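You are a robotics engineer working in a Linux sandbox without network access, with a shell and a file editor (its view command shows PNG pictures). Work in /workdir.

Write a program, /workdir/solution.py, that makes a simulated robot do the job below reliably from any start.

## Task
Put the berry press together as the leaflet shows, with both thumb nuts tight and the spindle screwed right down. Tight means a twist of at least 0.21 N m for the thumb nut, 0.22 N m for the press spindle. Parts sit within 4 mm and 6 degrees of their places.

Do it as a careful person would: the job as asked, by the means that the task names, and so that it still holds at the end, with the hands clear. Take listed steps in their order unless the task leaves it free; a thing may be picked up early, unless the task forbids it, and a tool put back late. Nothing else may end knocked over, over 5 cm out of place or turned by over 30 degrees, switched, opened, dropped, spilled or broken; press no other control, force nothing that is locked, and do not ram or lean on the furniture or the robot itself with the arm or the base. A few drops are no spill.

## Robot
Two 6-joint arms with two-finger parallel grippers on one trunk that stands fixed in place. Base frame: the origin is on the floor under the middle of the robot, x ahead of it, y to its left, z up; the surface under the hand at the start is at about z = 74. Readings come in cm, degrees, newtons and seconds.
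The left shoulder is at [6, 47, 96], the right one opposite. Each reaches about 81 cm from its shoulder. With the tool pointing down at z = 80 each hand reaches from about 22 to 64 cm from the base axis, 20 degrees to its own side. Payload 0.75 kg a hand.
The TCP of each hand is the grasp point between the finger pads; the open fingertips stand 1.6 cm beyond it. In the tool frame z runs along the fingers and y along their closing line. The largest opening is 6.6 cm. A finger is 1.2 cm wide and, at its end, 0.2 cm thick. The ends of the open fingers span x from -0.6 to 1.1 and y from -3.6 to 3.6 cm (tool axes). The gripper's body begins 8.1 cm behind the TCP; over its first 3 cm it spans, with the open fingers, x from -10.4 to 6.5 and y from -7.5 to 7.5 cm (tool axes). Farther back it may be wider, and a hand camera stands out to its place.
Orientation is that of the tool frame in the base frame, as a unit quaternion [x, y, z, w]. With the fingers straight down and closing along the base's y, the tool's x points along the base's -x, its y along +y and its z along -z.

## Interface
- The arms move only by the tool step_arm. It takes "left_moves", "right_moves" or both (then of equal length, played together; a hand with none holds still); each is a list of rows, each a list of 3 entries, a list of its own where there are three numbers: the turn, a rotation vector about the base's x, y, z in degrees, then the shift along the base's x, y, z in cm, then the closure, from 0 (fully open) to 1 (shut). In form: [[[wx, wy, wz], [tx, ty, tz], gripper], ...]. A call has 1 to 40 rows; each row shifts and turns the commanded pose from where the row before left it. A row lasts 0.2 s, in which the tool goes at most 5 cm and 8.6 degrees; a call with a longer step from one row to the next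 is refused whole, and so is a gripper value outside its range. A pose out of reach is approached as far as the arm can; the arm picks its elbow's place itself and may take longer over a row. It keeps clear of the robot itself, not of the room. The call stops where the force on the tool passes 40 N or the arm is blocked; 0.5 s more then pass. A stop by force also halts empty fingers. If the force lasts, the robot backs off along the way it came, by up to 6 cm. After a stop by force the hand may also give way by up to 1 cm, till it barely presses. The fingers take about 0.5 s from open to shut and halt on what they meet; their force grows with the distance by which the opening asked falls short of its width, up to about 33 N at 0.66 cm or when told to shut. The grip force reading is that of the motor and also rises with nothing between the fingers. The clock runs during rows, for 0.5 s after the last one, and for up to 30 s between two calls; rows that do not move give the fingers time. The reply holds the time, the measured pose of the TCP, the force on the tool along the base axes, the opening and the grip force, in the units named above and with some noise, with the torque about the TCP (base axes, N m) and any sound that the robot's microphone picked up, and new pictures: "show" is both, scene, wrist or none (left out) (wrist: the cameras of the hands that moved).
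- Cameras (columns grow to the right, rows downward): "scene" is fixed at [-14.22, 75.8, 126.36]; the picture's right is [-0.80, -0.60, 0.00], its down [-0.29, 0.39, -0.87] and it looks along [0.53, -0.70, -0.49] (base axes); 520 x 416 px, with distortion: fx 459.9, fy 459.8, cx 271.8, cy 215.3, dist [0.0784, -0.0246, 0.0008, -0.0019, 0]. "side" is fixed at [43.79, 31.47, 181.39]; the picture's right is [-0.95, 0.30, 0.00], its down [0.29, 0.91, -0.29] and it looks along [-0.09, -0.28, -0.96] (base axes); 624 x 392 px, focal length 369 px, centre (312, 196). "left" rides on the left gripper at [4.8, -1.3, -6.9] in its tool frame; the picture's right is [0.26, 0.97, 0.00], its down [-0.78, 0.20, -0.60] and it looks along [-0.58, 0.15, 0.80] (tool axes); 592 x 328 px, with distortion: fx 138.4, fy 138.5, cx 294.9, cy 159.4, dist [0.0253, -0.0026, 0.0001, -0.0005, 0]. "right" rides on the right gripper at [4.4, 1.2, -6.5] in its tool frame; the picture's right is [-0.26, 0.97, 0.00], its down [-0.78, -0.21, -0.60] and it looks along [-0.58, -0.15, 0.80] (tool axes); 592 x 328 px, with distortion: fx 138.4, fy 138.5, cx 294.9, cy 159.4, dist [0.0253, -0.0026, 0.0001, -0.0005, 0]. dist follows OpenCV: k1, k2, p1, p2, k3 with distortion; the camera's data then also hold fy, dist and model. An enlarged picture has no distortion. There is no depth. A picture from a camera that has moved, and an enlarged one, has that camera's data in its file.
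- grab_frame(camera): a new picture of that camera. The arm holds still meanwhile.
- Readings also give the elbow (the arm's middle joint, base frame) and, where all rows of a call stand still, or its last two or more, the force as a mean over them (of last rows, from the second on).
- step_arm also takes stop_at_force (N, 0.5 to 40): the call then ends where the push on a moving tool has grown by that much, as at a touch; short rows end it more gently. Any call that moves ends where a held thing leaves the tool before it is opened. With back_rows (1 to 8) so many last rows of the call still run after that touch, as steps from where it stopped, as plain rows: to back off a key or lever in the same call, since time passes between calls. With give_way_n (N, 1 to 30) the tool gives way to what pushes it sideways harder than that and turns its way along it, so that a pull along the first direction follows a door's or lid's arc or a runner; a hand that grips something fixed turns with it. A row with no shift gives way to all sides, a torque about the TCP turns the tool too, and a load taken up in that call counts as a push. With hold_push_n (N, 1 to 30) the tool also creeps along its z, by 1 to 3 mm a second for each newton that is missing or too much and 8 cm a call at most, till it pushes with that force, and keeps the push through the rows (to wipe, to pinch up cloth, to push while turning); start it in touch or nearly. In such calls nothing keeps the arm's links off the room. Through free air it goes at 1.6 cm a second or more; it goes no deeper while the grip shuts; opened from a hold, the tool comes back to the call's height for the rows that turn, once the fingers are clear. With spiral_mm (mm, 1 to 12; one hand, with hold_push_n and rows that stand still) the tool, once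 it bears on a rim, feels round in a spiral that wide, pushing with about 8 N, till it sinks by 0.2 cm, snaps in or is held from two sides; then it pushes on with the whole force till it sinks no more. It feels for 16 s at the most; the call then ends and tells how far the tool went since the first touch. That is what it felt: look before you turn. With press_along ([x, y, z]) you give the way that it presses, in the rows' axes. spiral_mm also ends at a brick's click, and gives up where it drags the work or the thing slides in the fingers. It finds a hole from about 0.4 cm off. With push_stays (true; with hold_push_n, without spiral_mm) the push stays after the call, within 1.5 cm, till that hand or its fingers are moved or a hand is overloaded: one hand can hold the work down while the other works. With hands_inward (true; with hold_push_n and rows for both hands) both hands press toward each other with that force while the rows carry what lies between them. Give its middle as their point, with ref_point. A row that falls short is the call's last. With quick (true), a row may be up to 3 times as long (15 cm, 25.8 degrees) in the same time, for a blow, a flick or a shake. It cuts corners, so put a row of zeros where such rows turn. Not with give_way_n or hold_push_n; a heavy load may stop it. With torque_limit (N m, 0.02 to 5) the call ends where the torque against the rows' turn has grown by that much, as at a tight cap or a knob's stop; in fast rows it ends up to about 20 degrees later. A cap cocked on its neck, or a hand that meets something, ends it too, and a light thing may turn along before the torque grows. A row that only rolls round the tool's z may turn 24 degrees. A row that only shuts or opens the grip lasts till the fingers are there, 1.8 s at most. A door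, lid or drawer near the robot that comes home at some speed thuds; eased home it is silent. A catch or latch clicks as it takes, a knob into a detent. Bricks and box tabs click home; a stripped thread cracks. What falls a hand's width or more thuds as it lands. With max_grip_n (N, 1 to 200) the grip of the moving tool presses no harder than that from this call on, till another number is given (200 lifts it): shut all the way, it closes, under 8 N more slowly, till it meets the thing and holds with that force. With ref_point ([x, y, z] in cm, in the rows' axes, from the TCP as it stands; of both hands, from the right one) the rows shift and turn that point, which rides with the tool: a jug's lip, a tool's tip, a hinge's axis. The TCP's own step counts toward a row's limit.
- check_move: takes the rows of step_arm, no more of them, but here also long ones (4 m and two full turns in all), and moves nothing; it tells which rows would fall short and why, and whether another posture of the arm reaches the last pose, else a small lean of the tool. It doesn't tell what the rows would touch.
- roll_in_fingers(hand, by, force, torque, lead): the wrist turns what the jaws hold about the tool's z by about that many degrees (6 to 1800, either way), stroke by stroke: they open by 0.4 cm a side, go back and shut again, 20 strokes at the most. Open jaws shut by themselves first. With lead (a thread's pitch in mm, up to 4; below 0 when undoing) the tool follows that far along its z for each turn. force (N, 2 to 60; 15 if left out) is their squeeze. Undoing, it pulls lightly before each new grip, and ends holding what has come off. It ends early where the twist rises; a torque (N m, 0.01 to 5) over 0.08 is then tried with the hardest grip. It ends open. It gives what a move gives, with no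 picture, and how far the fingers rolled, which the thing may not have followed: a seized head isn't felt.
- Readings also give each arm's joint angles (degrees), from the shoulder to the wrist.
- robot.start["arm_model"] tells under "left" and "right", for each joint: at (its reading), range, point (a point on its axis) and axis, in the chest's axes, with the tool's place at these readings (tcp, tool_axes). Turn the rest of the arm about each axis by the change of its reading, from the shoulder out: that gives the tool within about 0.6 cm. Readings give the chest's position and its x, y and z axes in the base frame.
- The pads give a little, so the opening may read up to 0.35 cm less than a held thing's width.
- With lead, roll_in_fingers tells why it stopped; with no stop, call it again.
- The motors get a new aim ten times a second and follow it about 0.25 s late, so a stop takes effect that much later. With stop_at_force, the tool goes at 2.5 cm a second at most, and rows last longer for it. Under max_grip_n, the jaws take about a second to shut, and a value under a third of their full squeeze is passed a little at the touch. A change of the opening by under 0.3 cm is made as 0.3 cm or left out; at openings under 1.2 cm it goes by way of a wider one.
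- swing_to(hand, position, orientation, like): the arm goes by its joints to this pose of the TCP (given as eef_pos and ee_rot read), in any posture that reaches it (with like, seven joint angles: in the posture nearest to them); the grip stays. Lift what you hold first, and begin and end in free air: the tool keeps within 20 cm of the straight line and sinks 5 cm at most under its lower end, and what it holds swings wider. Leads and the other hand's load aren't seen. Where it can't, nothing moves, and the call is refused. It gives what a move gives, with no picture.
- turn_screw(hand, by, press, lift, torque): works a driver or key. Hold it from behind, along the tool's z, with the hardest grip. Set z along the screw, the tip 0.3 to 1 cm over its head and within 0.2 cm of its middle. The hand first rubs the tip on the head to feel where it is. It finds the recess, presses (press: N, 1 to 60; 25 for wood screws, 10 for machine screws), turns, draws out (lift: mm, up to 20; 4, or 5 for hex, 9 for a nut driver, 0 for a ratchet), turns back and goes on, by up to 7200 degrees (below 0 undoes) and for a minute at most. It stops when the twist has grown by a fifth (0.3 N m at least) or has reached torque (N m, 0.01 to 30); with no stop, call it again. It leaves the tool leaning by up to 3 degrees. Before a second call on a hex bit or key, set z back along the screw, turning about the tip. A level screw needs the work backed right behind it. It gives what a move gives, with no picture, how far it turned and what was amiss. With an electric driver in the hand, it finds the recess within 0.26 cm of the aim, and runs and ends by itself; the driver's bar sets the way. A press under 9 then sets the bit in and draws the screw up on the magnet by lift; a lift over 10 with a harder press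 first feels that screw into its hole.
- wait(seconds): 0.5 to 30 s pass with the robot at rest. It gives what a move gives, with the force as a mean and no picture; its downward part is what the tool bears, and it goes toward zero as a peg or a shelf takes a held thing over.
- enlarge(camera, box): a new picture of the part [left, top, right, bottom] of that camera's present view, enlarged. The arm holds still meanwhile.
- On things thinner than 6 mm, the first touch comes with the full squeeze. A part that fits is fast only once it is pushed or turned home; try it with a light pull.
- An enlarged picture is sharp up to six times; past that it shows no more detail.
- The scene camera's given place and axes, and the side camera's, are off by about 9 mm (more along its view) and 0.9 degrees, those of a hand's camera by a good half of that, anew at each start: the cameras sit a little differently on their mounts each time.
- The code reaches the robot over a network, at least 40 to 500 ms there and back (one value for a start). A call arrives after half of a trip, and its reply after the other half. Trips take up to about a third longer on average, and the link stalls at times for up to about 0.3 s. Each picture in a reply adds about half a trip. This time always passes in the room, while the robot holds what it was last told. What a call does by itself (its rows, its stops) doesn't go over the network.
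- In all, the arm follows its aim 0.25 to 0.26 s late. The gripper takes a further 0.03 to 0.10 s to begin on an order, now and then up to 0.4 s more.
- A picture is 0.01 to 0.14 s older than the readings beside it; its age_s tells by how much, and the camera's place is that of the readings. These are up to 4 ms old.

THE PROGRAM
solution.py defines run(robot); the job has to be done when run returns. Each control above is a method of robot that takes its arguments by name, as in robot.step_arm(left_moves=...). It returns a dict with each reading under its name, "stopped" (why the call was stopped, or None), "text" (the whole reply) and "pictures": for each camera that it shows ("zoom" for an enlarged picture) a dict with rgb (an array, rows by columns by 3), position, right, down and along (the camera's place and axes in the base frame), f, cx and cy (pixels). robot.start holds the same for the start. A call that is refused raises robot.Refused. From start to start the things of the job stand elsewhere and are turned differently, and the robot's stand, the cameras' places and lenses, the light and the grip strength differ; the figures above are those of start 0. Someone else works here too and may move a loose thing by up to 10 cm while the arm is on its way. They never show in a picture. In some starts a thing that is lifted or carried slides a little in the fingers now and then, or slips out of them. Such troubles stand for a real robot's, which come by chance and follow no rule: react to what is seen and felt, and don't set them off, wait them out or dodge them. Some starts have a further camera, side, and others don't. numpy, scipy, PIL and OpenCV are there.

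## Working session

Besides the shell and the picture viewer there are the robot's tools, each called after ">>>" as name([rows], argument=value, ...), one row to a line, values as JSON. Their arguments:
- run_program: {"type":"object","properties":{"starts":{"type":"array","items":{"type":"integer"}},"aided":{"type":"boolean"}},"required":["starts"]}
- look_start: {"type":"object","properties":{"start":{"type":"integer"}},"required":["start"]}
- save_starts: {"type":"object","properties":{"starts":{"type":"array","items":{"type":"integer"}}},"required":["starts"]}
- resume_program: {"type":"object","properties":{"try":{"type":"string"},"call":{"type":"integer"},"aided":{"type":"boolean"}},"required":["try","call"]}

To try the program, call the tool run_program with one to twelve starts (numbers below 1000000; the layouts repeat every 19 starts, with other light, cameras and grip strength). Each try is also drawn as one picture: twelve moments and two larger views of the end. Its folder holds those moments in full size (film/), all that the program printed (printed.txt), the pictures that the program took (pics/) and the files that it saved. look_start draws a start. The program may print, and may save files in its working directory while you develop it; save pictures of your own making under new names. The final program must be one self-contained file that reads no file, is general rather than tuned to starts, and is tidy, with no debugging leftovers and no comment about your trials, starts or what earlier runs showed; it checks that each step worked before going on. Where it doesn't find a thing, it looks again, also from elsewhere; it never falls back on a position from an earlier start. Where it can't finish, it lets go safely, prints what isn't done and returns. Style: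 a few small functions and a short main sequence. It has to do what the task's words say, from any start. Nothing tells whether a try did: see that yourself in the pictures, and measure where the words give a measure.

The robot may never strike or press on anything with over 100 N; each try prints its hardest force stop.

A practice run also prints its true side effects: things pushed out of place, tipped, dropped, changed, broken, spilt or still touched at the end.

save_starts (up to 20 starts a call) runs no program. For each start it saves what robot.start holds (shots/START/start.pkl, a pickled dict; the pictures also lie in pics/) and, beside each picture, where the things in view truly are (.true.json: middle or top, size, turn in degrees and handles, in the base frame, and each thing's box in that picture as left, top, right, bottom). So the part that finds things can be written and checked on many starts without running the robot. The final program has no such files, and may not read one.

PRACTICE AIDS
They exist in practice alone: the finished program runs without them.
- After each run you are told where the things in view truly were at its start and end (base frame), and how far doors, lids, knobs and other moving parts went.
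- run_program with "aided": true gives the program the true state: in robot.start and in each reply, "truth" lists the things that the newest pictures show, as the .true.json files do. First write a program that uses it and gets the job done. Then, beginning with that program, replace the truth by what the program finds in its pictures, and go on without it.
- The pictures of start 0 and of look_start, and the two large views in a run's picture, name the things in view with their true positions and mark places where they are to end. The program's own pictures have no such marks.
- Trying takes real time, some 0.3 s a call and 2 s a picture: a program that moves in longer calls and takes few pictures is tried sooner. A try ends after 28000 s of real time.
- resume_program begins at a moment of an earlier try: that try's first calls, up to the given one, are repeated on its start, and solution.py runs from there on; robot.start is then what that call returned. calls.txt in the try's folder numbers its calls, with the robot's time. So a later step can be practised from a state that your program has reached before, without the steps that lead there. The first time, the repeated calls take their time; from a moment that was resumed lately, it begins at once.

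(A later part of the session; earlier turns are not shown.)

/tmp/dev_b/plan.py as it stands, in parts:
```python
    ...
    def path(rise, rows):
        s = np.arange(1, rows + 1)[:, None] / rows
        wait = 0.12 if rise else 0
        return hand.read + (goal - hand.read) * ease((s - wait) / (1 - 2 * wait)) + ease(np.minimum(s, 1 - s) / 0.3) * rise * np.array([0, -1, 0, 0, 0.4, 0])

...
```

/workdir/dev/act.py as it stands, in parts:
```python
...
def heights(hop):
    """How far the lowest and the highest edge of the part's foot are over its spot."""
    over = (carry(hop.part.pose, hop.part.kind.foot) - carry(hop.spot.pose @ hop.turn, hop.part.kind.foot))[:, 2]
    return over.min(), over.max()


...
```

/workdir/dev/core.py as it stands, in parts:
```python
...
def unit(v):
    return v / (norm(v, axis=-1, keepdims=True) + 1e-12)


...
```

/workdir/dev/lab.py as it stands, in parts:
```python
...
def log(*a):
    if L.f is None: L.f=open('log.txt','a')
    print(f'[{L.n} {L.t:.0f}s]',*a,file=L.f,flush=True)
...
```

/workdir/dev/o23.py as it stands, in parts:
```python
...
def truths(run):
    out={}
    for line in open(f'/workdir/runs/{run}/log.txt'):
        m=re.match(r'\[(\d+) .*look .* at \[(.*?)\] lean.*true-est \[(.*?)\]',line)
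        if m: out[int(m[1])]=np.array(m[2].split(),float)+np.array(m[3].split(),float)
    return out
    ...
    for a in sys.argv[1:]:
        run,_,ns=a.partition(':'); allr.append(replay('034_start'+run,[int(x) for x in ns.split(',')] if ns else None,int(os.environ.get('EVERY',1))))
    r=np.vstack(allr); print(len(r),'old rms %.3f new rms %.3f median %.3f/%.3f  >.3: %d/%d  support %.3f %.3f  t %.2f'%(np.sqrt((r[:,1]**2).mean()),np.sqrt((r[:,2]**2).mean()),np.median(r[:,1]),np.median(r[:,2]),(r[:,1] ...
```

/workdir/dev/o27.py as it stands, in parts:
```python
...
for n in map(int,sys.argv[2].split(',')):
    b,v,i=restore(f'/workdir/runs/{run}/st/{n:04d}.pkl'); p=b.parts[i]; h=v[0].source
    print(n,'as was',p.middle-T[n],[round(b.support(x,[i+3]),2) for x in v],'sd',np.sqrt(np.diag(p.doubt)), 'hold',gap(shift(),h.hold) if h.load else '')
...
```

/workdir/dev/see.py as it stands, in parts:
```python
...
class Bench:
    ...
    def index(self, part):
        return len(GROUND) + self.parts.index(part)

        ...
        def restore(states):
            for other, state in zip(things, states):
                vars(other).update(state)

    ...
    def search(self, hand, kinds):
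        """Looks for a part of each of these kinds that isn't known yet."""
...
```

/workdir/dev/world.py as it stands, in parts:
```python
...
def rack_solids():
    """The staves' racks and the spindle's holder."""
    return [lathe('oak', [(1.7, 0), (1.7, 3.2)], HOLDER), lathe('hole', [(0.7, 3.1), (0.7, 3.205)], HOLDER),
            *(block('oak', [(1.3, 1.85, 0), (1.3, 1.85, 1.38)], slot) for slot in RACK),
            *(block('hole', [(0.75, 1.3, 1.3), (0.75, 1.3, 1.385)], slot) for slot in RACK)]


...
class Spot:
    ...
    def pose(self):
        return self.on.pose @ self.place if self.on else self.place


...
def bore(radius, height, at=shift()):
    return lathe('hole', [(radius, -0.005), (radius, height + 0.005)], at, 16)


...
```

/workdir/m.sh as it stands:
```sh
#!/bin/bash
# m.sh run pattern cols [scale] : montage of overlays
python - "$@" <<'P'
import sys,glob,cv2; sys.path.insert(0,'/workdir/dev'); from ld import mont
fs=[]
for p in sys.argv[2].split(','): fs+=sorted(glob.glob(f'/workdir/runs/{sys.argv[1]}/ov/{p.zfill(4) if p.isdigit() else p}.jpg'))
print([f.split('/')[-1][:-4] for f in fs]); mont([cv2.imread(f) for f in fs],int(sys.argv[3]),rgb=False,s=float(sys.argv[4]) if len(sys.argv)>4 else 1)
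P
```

View /tmp/a.png

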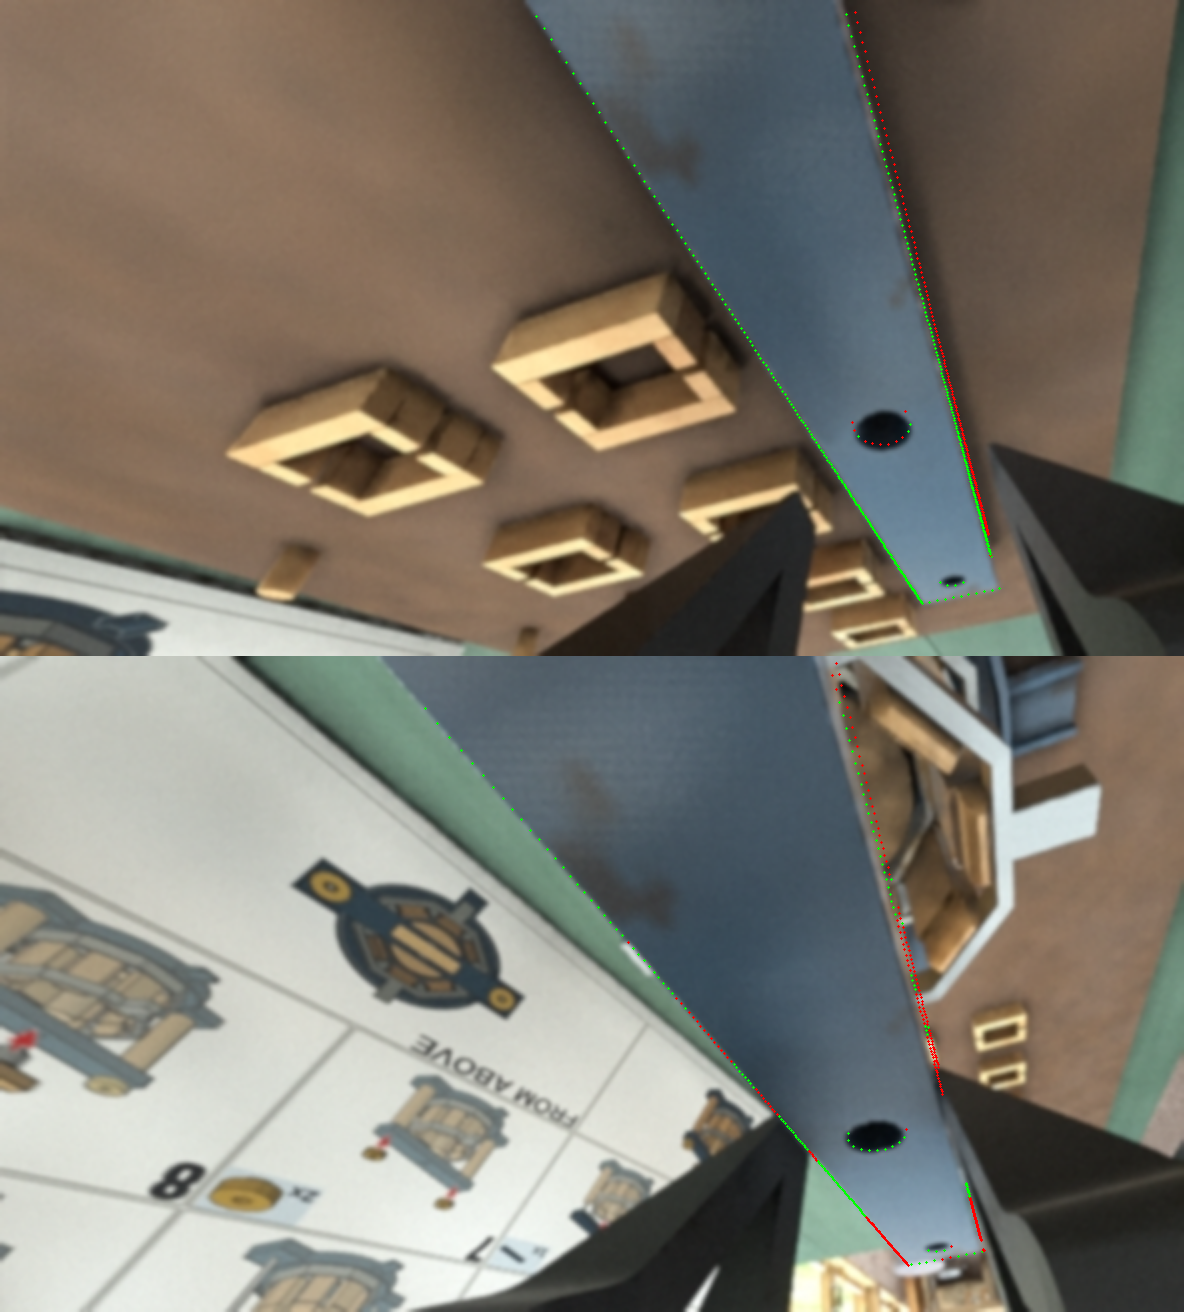

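```bash
cd /workdir/dev; cat > o28.py <<'P'
from o23 import *
for run in sorted(os.path.basename(p) for p in glob.glob('/workdir/runs/037*')+glob.glob('/workdir/runs/034*')):
    if not os.path.exists(f'/workdir/runs/{run}/log.txt'): continue
    T=truths(run); prev=''; k=0
    for line in open(f'/workdir/runs/{run}/log.txt'):
        if ' look ' in line and 'foot' in prev and 'true-est' in line:
            n=int(line[1:line.index(' ')]); f=f'/workdir/runs/{run}/st/{n:04d}.pkl'
            miss=float(re.search(r'miss \[(.*?)\]',prev)[1].split()[2])
            if miss>.55 and os.path.exists(f):
                b,v,i=restore(f); h=v[0].source
                if h.load and h.hop.spot and h.hop.spot.on:
                    lo,hi=heights(h.hop); r=h.hop.spot.rise; p=h.load
                    if hi>max(r-.3,.33) and lo<r+.5:
                        s=unit(p.middle-b.eye.pose[:3,3]); e=(lo+hi)/2-r
                        k+=1
                        if k<5: print(run[1:3],run[9:],n,p.kind.name,f'{e:.2f} pred',-e*s[:2]/s[2],'te',T[n]-p.middle,'off',(p.pose-h.hop.spot.pose)[:2,3])
        if 'follow' in line or ' look ' in line: prev=line
P
python o28.py 2>&1 | tail -50
```

```text
34 21 816 nut 0.00 pred [0.01 0.01] te [-0.05  0.07 -0.06] off [0.08 0.25]
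34 23 209 stave -0.11 pred [-0.04  0.18] te [-0.02  0.03 -0.02] off [ 0.05 -0.26]
34 23 223 stave -0.14 pred [-0.06  0.24] te [-0.01  0.05 -0.08] off [-0.   -0.27]
34 23 246 stave -0.11 pred [-0.04  0.18] te [-0.02  0.07 -0.02] off [ 0.03 -0.25]
34 23 258 stave -0.28 pred [-0.11  0.45] te [ 0.04  0.04 -0.05] off [-0.01 -0.17]
34 24 744 nut -0.06 pred [-0.03  0.11] te [-0.07  0.02 -0.05] off [0.02 0.09]
34 24 755 nut 0.04 pred [ 0.03 -0.09] te [-0.05  0.06 -0.05] off [0.21 0.31]
34 24 766 nut -0.05 pred [-0.03  0.09] te [-0.05 -0.03 -0.06] off [0.08 0.04]
34 24 779 nut 0.05 pred [ 0.03 -0.09] te [-0.06  0.04 -0.06] off [0.2  0.33]
34 26 550 beam -0.07 pred [-0.08 -0.2 ] te [-0.04  0.02 -0.06] off [0.13 0.  ]
34 30 472 post 0.03 pred [0.08 0.26] te [-0.01  0.01 -0.05] off [ 0.15 -0.07]
37 41 158 stave -0.23 pred [0.23 0.51] te [-0.01  0.05  0.03] off [ 0.11 -0.19]
37 41 170 stave -0.25 pred [0.25 0.56] te [0.01 0.04 0.05] off [ 0.1  -0.17]
37 46 157 stave -0.30 pred [-0.25  0.95] te [-0.07 -0.03 -0.01] off [ 0.08 -0.04]
37 46 168 stave -0.15 pred [-0.13  0.48] te [-0.06 -0.05 -0.06] off [ 0.19 -0.14]
37 46 180 stave -0.22 pred [-0.18  0.71] te [-0.08  0.03  0.01] off [ 0.16 -0.14]
37 46 192 stave -0.29 pred [-0.24  0.91] te [-0.05 -0.06 -0.02] off [0.07 0.01]
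37 47 98 stave -0.23 pred [-0.18  0.61] te [-0.04  0.03 -0.07] off [0.13 0.05]
37 47 343 stave -0.24 pred [-0.22  0.61] te [-0.07  0.01  0.04] off [0.09 0.14]
37 47 438 stave -0.22 pred [-0.15  0.52] te [-0.01  0.05  0.02] off [-0.01  0.16]
37 47 450 stave -0.10 pred [-0.07  0.24] te [-0.03 -0.01  0.01] off [0.16 0.13]
37 50 197 stave -0.09 pred [-0.1 -0.2] te [-0.05  0.05 -0.01] off [ 0.23 -0.27]
37 52 918 nut -0.02 pred [-0.02  0.07] te [-0.02  0.01  0.01] off [0.08 0.05]
37 52 930 nut 0.03 pred [ 0.03 -0.12] te [ 0.01  0.09 -0.05] off [0.07 0.2 ]
37 52 941 nut 0.00 pred [ 0.   -0.01] te [-0.03  0.05 -0.02] off [0.08 0.1 ]
37 54 61 stave -0.22 pred [-0.22  0.54] te [-0.02  0.05  0.02] off [0.15 0.01]
37 54 671 beam -0.07 pred [-0.09  0.23] te [-0.05 -0.01 -0.03] off [0.08 0.11]
37 55 244 stave -0.09 pred [-0.14 -0.33] te [-0.02 -0.01 -0.01] off [ 0.16 -0.16]
37 55 354 stave -0.27 pred [-0.38 -0.91] te [ 0.04  0.06 -0.04] off [ 0.06 -0.16]
37 55 497 stave -0.27 pred [-0.34 -0.96] te [-0.04 -0.01 -0.01] off [ 0.09 -0.12]
37 55 615 post 0.04 pred [0.12 0.27] te [-0.07 -0.08 -0.05] off [ 0.21 -0.07]
37 56 564 post 0.05 pred [0.06 0.13] te [-0.08 -0.08 -0.03] off [0.24 0.04]
37 56 786 beam 0.14 pred [0.16 0.31] te [ 0.1   0.28 -0.16] off [ 0.04 -0.04]
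37 56 800 beam 0.16 pred [0.18 0.36] te [ 0.11  0.32 -0.18] off [0.03 0.12]
37 56 815 beam 0.16 pred [0.19 0.37] te [ 0.16  0.39 -0.18] off [0.19 0.15]
```

```bash
cd /workdir; cp -r dev dev_bak_0945; cd dev; sed -i "s/replay('034_start'+run,/replay(os.environ.get('RUN','034')+'_start'+run,/" o23.py
sed -i 's/r=np.vstack(allr); print/r=np.vstack(allr); np.save(os.environ.get("OUT","\/tmp\/r.npy"),r); print/' o23.py
mkdir -p /tmp/v2; cp core.py world.py arm.py plan.py see.py act.py main.py lab.py o23.py /tmp/v2/; cd /tmp/v2; sed -i 's/\[(radius, -0.005), (radius, height + 0.005)\]/[(radius, -0.0003), (radius, height + 0.0003)]/; s/(0.7, 3.205)/(0.7, 3.2003)/; s/(0.75, 1.3, 1.385)/(0.75, 1.3, 1.3803)/' world.py
(cd /workdir/dev; RUN=037 EVERY=3 OUT=/tmp/r1.npy python o23.py 41 47 52 55 56 > /tmp/o1.txt 2>&1 &) ; RUN=037 EVERY=3 OUT=/tmp/r2.npy python o23.py 41 47 52 55 56 > /tmp/o2.txt 2>&1; sleep 5; tail -12 /tmp/o1.txt; echo; tail -12 /tmp/o2.txt
```

```text
037_start55 57 beam held [ 0.15  0.5  -0.12] -> [ 0.15  0.49 -0.12] [0.87 0.9  0.93]
037_start56 806 beam held [-0.07 -0.3   0.18] -> [-0.07 -0.3   0.18] [0.55 0.43 0.75]
037_start56 827 beam held [-0.09 -0.41  0.2 ] -> [-0.09 -0.4   0.2 ] [0.5  0.47 0.74]
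037_start56 845 beam held [-0.12 -0.36  0.15] -> [-0.12 -0.36  0.16] [0.48 0.46 0.78]
037_start56 864 beam held [-0.12 -0.38  0.19] -> [-0.12 -0.38  0.19] [0.49 0.46 0.78]
037_start56 887 beam held [-0.13 -0.34  0.15] -> [-0.14 -0.34  0.15] [0.47 0.45 0.8 ]
037_start56 975 beam held [ 0.12  0.41 -0.06] -> [ 0.13  0.41 -0.06] [0.47 0.51 0.66]
291 old rms 0.184 new rms 0.112 median 0.069/0.067  >.3: 11/10  support 0.704 0.717  t 1.10

037_start55 57 beam held [ 0.15  0.5  -0.12] -> [ 0.15  0.49 -0.12] [0.87 0.89 0.93]
037_start56 827 beam held [-0.09 -0.41  0.2 ] -> [-0.08 -0.37  0.19] [0.51 0.49 0.78]
037_start56 845 beam held [-0.12 -0.36  0.15] -> [-0.12 -0.34  0.15] [0.5  0.47 0.82]
037_start56 864 beam held [-0.12 -0.38  0.19] -> [-0.12 -0.35  0.18] [0.5  0.47 0.82]
037_start56 887 beam held [-0.13 -0.34  0.15] -> [-0.13 -0.31  0.15] [0.48 0.47 0.84]
037_start56 975 beam held [ 0.12  0.41 -0.06] -> [ 0.13  0.38 -0.06] [0.51 0.54 0.65]
291 old rms 0.184 new rms 0.110 median 0.069/0.067  >.3: 11/10  support 0.706 0.723  t 1.10
```

```bash
cd /workdir; cat dev/o25.py; grep -E "STROKE|STOPPED|FORGET|SOUND|pin " runs/037_start55/log.txt | awk '{n=substr($1,2)+0; if(n>1200&&n<1360)print}' | cut -c1-150; python - <<'P'
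import re
for l in open('/workdir/runs/037_start55/log.txt'):
    n=int(l[1:l.index(' ')]) if l[0]=='[' else 0
    if 1200<n<1360 and ' look ' in l: print(n,re.sub(r' +',' ',l[l.index(' at '):]).strip())
P
```

```text
import sys,glob; from lab import *
run=sys.argv[1]; lo,hi=int(sys.argv[2]),int(sys.argv[3]); out=[]
for f in sorted(glob.glob(f'/workdir/runs/{run}/st/*.pkl')):
    n=int(f[-8:-4])
    if lo<=n<=hi:
        b,v,*_=restore(f); h=[p for p in b.parts if p.kind is HOOP][0]; st=[b.index(p) for p in b.parts if p.kind is STAVE]
        out.append(f"{n}:{b.support(v[0],[b.index(h)]):.2f}/{b.support(v[0],st):.2f}")
print(' '.join(out))
[1201 2090s] pin spindle q0.72 [ 0.04 -0.12 -1.57 -0.33  0.15  0.08]
[1201 2090s] STROKE spindle [-14.2    4.73  12.02] 270 left tilt 0
[1214 2128s] STROKE spindle [-14.15   4.62  12.02] 180 left tilt 0
[1224 2155s] STROKE spindle [-14.26   4.8   12.02] 180 left tilt 0
[1234 2181s] STROKE spindle [-14.31   4.77  11.98] 180 left tilt 0
[1244 2208s] STROKE spindle [-14.28   4.78  12.  ] 180 left tilt 0
[1254 2234s] STROKE spindle [-14.35   4.67  12.07] 180 left tilt 0
[1264 2261s] STROKE spindle [-14.41   4.76  12.04] 180 left tilt 0
[1274 2287s] STROKE spindle [-14.29   4.77  11.95] 180 left tilt 0
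[1284 2313s] STROKE spindle [-14.32   4.66  12.01] 180 left tilt 0
[1294 2339s] STROKE spindle [-14.2    4.61  12.02] 180 left tilt 0
[1304 2365s] STROKE spindle [-14.24   4.72  12.01] 180 left tilt 0
[1314 2392s] STROKE spindle [-13.93   4.84  12.11] 180 left tilt 0
[1324 2418s] STROKE spindle [-13.99   4.83  12.09] 195 left tilt 0
[1335 2446s] STROKE spindle [-13.89   4.79  11.94] 180 left tilt 0
[1345 2472s] STROKE spindle [-13.96   4.81  11.93] 180 left tilt 0
[1355 2498s] STROKE spindle [-13.87   4.83  11.95] 180 left tilt 0
1201 at [-14.19 4.75 15.52] lean 0.4 true-est [-0.01 0.05 -0.02] tilt 0 yaw -122.0 base [-14.22 4.78 -1.89]
1207 at [-14.18 4.77 15.49] lean 0.8 true-est [-0.02 0.03 0.01] tilt 0 yaw -122.0 base [-14.23 4.79 -1.87]
1218 at [-14.31 4.65 15.51] lean 0.3 true-est [ 0.01 0.05 -0.01] tilt 0 yaw -31.0 base [-14.23 4.77 -1.9 ]
1228 at [-14.23 4.74 15.51] lean 0.2 true-est [ 0.03 0.06 -0.01] tilt 0 yaw 149.0 base [-14.23 4.77 -1.86]
1238 at [-14.22 4.74 15.51] lean 0.2 true-est [ 0.02 0.06 -0.01] tilt 0 yaw -31.0 base [-14.23 4.76 -1.85]
1248 at [-14.29 4.71 15.51] lean 0.2 true-est [-0.01 -0.01 -0.01] tilt 0 yaw 148.0 base [-14.23 4.75 -1.85]
1258 at [-14.29 4.68 15.52] lean 0.3 true-est [-0.01 0.02 -0.02] tilt 0 yaw -32.0 base [-14.24 4.73 -1.83]
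1268 at [-14.31 4.74 15.51] lean 0.4 true-est [ 0.01 0.06 -0.01] tilt 0 yaw 148.0 base [-14.23 4.76 -1.84]
1278 at [-14.28 4.7 15.5 ] lean 0.2 true-est [-0.02 -0. -0. ] tilt 0 yaw -31.0 base [-14.23 4.75 -1.83]
1288 at [-14.22 4.68 15.51] lean 0.3 true-est [ 0.02 0.02 -0.01] tilt 0 yaw 149.0 base [-14.23 4.76 -1.83]
1298 at [-14.18 4.66 15.51] lean 0.2 true-est [-0.02 0.04 -0.01] tilt 0 yaw -30.0 base [-14.23 4.76 -1.83]
1308 at [-13.9 4.71 15.47] lean 0.8 true-est [ 0. -0.01 0.03] tilt 0 yaw 153.0 base [-13.82 4.85 -2.34]
1318 at [-13.75 4.74 15.52] lean 0.6 true-est [ 0.05 -0.04 -0.02] tilt 0 yaw -14.0 base [-13.78 4.83 -2.4 ]
1328 at [-13.84 4.83 15.51] lean 0.6 true-est [ 0.04 0.07 -0.01] tilt 0 yaw 166.0 base [-13.78 4.83 -2.37]
1339 at [-13.85 4.75 15.49] lean 0.3 true-est [0.05 0.05 0.01] tilt 0 yaw -29.0 base [-13.78 4.83 -2.38]
1349 at [-13.85 4.8 15.51] lean 0.4 true-est [ 0.05 0. -0.01] tilt 0 yaw 151.0 base [-13.78 4.84 -2.4 ]
1359 at [-13.79 4.77 15.5 ] lean 0.2 true-est [-0.01 0.03 0. ] tilt 0 yaw -29.0 base [-13.78 4.83 -2.37]
```

```bash
cd /workdir; diff -rq dev dev_bak_0945 | grep -v pycache; awk '{n=substr($1,2)+0; if(n>=1288&&n<=1312)print}' runs/037_start55/log.txt | sed 's/  */ /g; s/\[ /[/g; s/ \]/]/g; s/\([^0-9]\)0\./\1./g' | cut -c1-190; ./m.sh 037_start55 '1288,1298,1308' 1
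```

```text
Files dev/o23.py and dev_bak_0945/o23.py differ
[1288 2320s] look l b.65 q.69 hand [.03 .03 -.01 -.04 .02 -.06] spindle [.1 .01 . -1.08 -.57 -.09] at [-14.22 4.68 15.51] lean .3 true-est [.02 .02 -.01] tilt 0 yaw 149.0 base [-14.23 4.76 -
[1289 2324s] send [-13.87 4.65 22.11] F [13. -15.1 2.4] 2.3
[1289 2324s] follow 1 miss [.09 .09 .04 .06 -.02 .3] F [13. -15.1 2.4] M [-.07 -.16 .04] lead [-1.28 .11]
[1290 2326s] follow 4 miss [.05 .18 -.13 .09 .09 -.03] F [12.8 -13.7 2.3] M [.3 .12 .01] lead [-.94 .38]
[1291 2327s] open .00 -> 1.51 F32.2 [-.04 -.17 .02 -.25 -.05 .]
[1292 2336s] follow 37 miss [.03 -.12 .09 .57 .06 .09] F [10.7 -12.1 .6] M [-.02 .08 .05] lead [-1.03 .2] foot [-14.2 4.61 12.02]
[1293 2337s] open 2.30 -> 2.3 F.1 [.05 .02 .56 .22 -.06 -.01]
[1294 2339s] follow 4 miss [.14 -.11 -.15 .45 .36 -.03] F [-10.2 12.3 -3.9] M [-.08 .07 -.03] lead [.57 -.29]
[1294 2339s] TURNED None
[1294 2339s] STROKE spindle [-14.2 4.61 12.02] 180 left tilt 0
[1295 2346s] follow 27 miss [. -.22 .06 .17 .59 -.04] F [-6.8 7.7 -2.8] M [.02 -.12 .] lead [.3 -.19]
[1298 2346s] look l b.64 q.68 hand [.04 .03 -.03 -.07 -. -.07] spindle [.03 .04 -. -1.16 -.15 .1] at [-14.18 4.66 15.51] lean .2 true-est [-.02 .04 -.01] tilt 0 yaw -30.0 base [-14.23 4.76 -
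[1299 2350s] send [-13.8 4.55 22.13] F [14.6 -16.7 4.1] 2.3
[1299 2350s] follow 1 miss [.14 .02 .07 .05 -.12 .26] F [14.6 -16.7 4.1] M [.21 .19 .02] lead [-1.11 .29]
[1300 2352s] follow 4 miss [-.04 .15 .27 -.09 -.2 .04] F [13.4 -15.3 2.6] M [.26 .14 .02] lead [-1.05 .39]
[1301 2353s] open .00 -> 1.51 F33.1 [.03 -.11 .04 -.33 .08 .]
[1302 2362s] follow 37 miss [-.03 -.05 .08 .95 .22 -.14] F [13.8 -15.8 2.2] M [.14 .27 .04] lead [-1.07 .37] foot [-14.24 4.72 12.01]
[1303 2363s] open 2.30 -> 2.3 F.0 [.03 .01 .67 .08 -.14 .21]
[1304 2365s] follow 4 miss [.03 .04 -.03 .59 .44 .22] F [-12.2 14.9 -5.4] M [-.27 -.09 -.01] lead [.56 -.37]
[1304 2365s] TURNED None
[1304 2365s] STROKE spindle [-14.24 4.72 12.01] 180 left tilt 0
[1305 2372s] follow 27 miss [-.09 -.08 -.47 .45 .9 -.38] F [4. -4.7 3.5] M [.31 .08 .01] lead [.28 .37]
[1308 2372s] look l b.45 q.66 hand [-.01 -.01 -.04 .03 -.07 -.06] spindle [.28 -.01 -.03 -1.49 .54 3.63] at [-13.9 4.71 15.47] lean .8 true-est [. -.01 .03] tilt 0 yaw 153.0 base [-13.82 4.8
[1309 2376s] follow 2 miss [.1 .19 .24 -.12 -.33 .52] F [15.1 -17.7 4.] M [.2 .13 -.01] lead [-1.24 .21]
[1310 2378s] follow 4 miss [.15 .08 .23 -.23 -.31 .1] F [4.4 -5.2 4.2] M [.25 .11 .03] lead [.44 .55]
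[1311 2380s] open .00 -> 1.51 F33.3 [-.02 -.03 -.01 -.11 .02 .]
[1312 2388s] follow 37 miss [.05 -.02 .23 .71 .48 -.04] F [13.5 -15.3 .7] M [.14 .2 .02] lead [-1.37 .21] foot [-13.93 4.84 12.11]
['1288', '1298', '1308']
```

View /tmp/a.png

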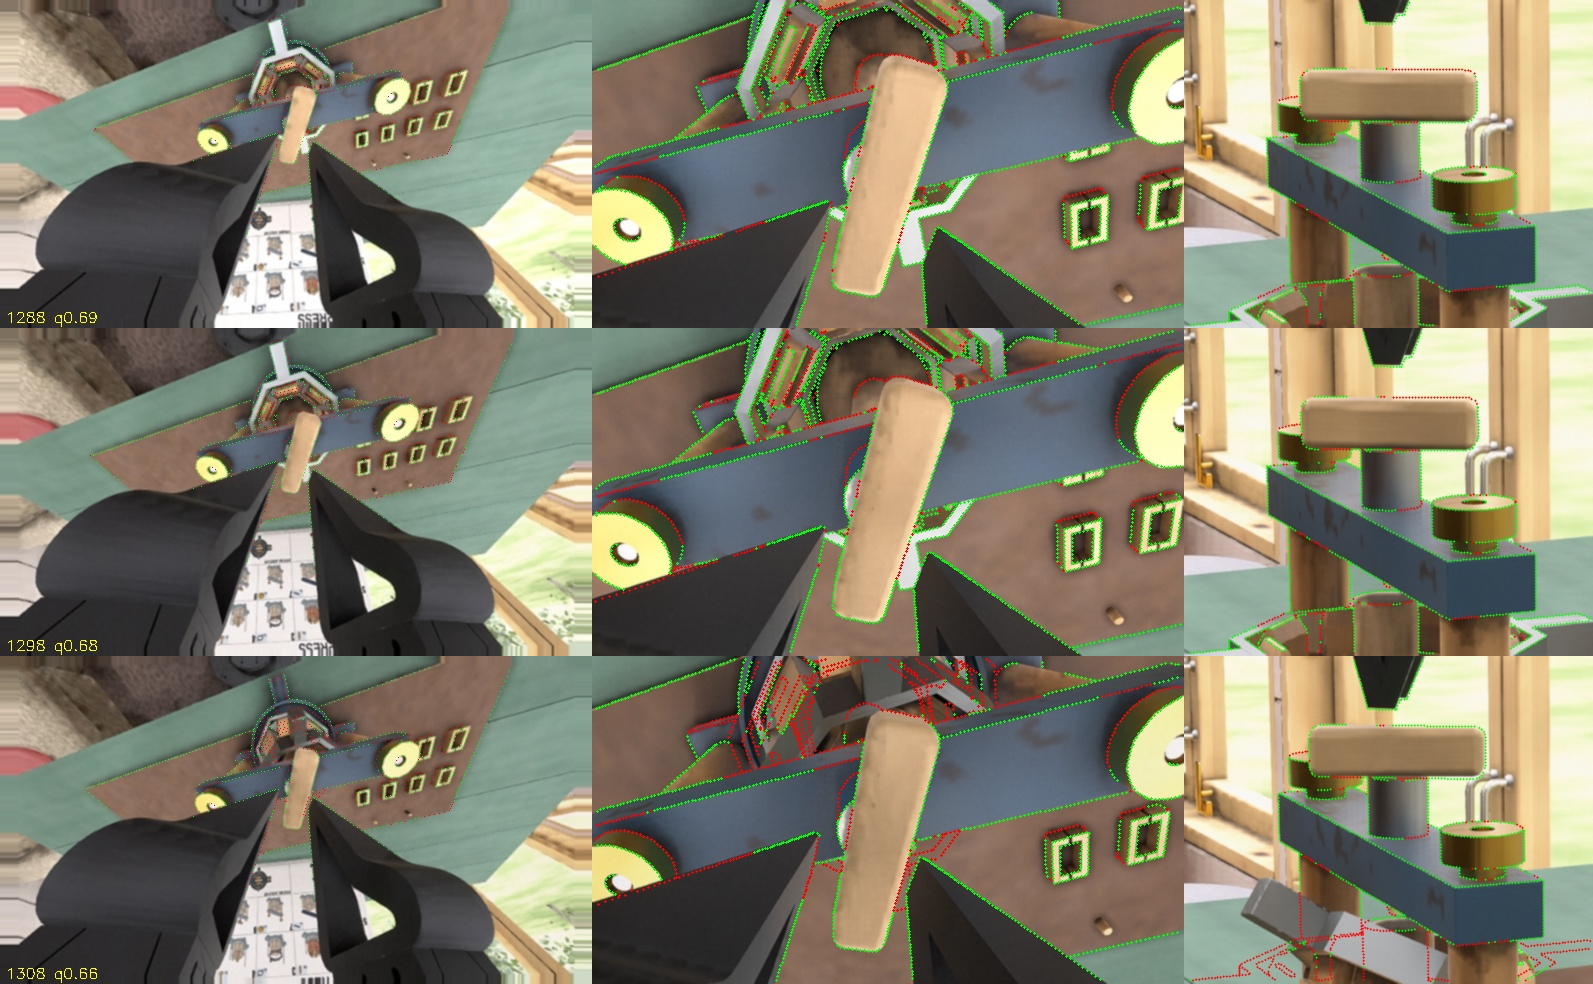

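```bash
cd /workdir/runs/037_start55; ls pics | wc -l; ls pics | tail -4; ls pics | grep -c true; awk '$1>=1298 && $1<=1309' calls.txt | cut -c1-200; head -3 calls.txt | cut -c1-200; tail -5 printed.txt | cut -c1-200; cd /workdir; grep -hE "not where it was|otherwise than planned" runs/03[47]_*/log.txt | wc -l; grep -E "not where it was|otherwise than planned" runs/037_*/log.txt | cut -c1-120; grep -E "SOUND" runs/037_*/log.txt | cut -c1-140 | head
```

```text
1222
997_zoom.json
997_zoom.png
998_zoom.json
998_zoom.png
0
1298 2347.2 s enlarge
1299 2350.0 s step_arm
1300 2352.0 s step_arm
1301 2353.4 s step_arm
1302 2361.9 s step_arm
1303 2363.3 s step_arm
1304 2365.2 s step_arm
1305 2371.9 s step_arm
1306 2372.1 s grab_frame
1307 2372.9 s enlarge
1308 2373.2 s enlarge
1309 2376.4 s step_arm
1 1.1 s grab_frame
2 2.6 s step_arm
3 2.9 s enlarge
Trying again: the post has slid in the fingers
left: tightening a spindle
5
```

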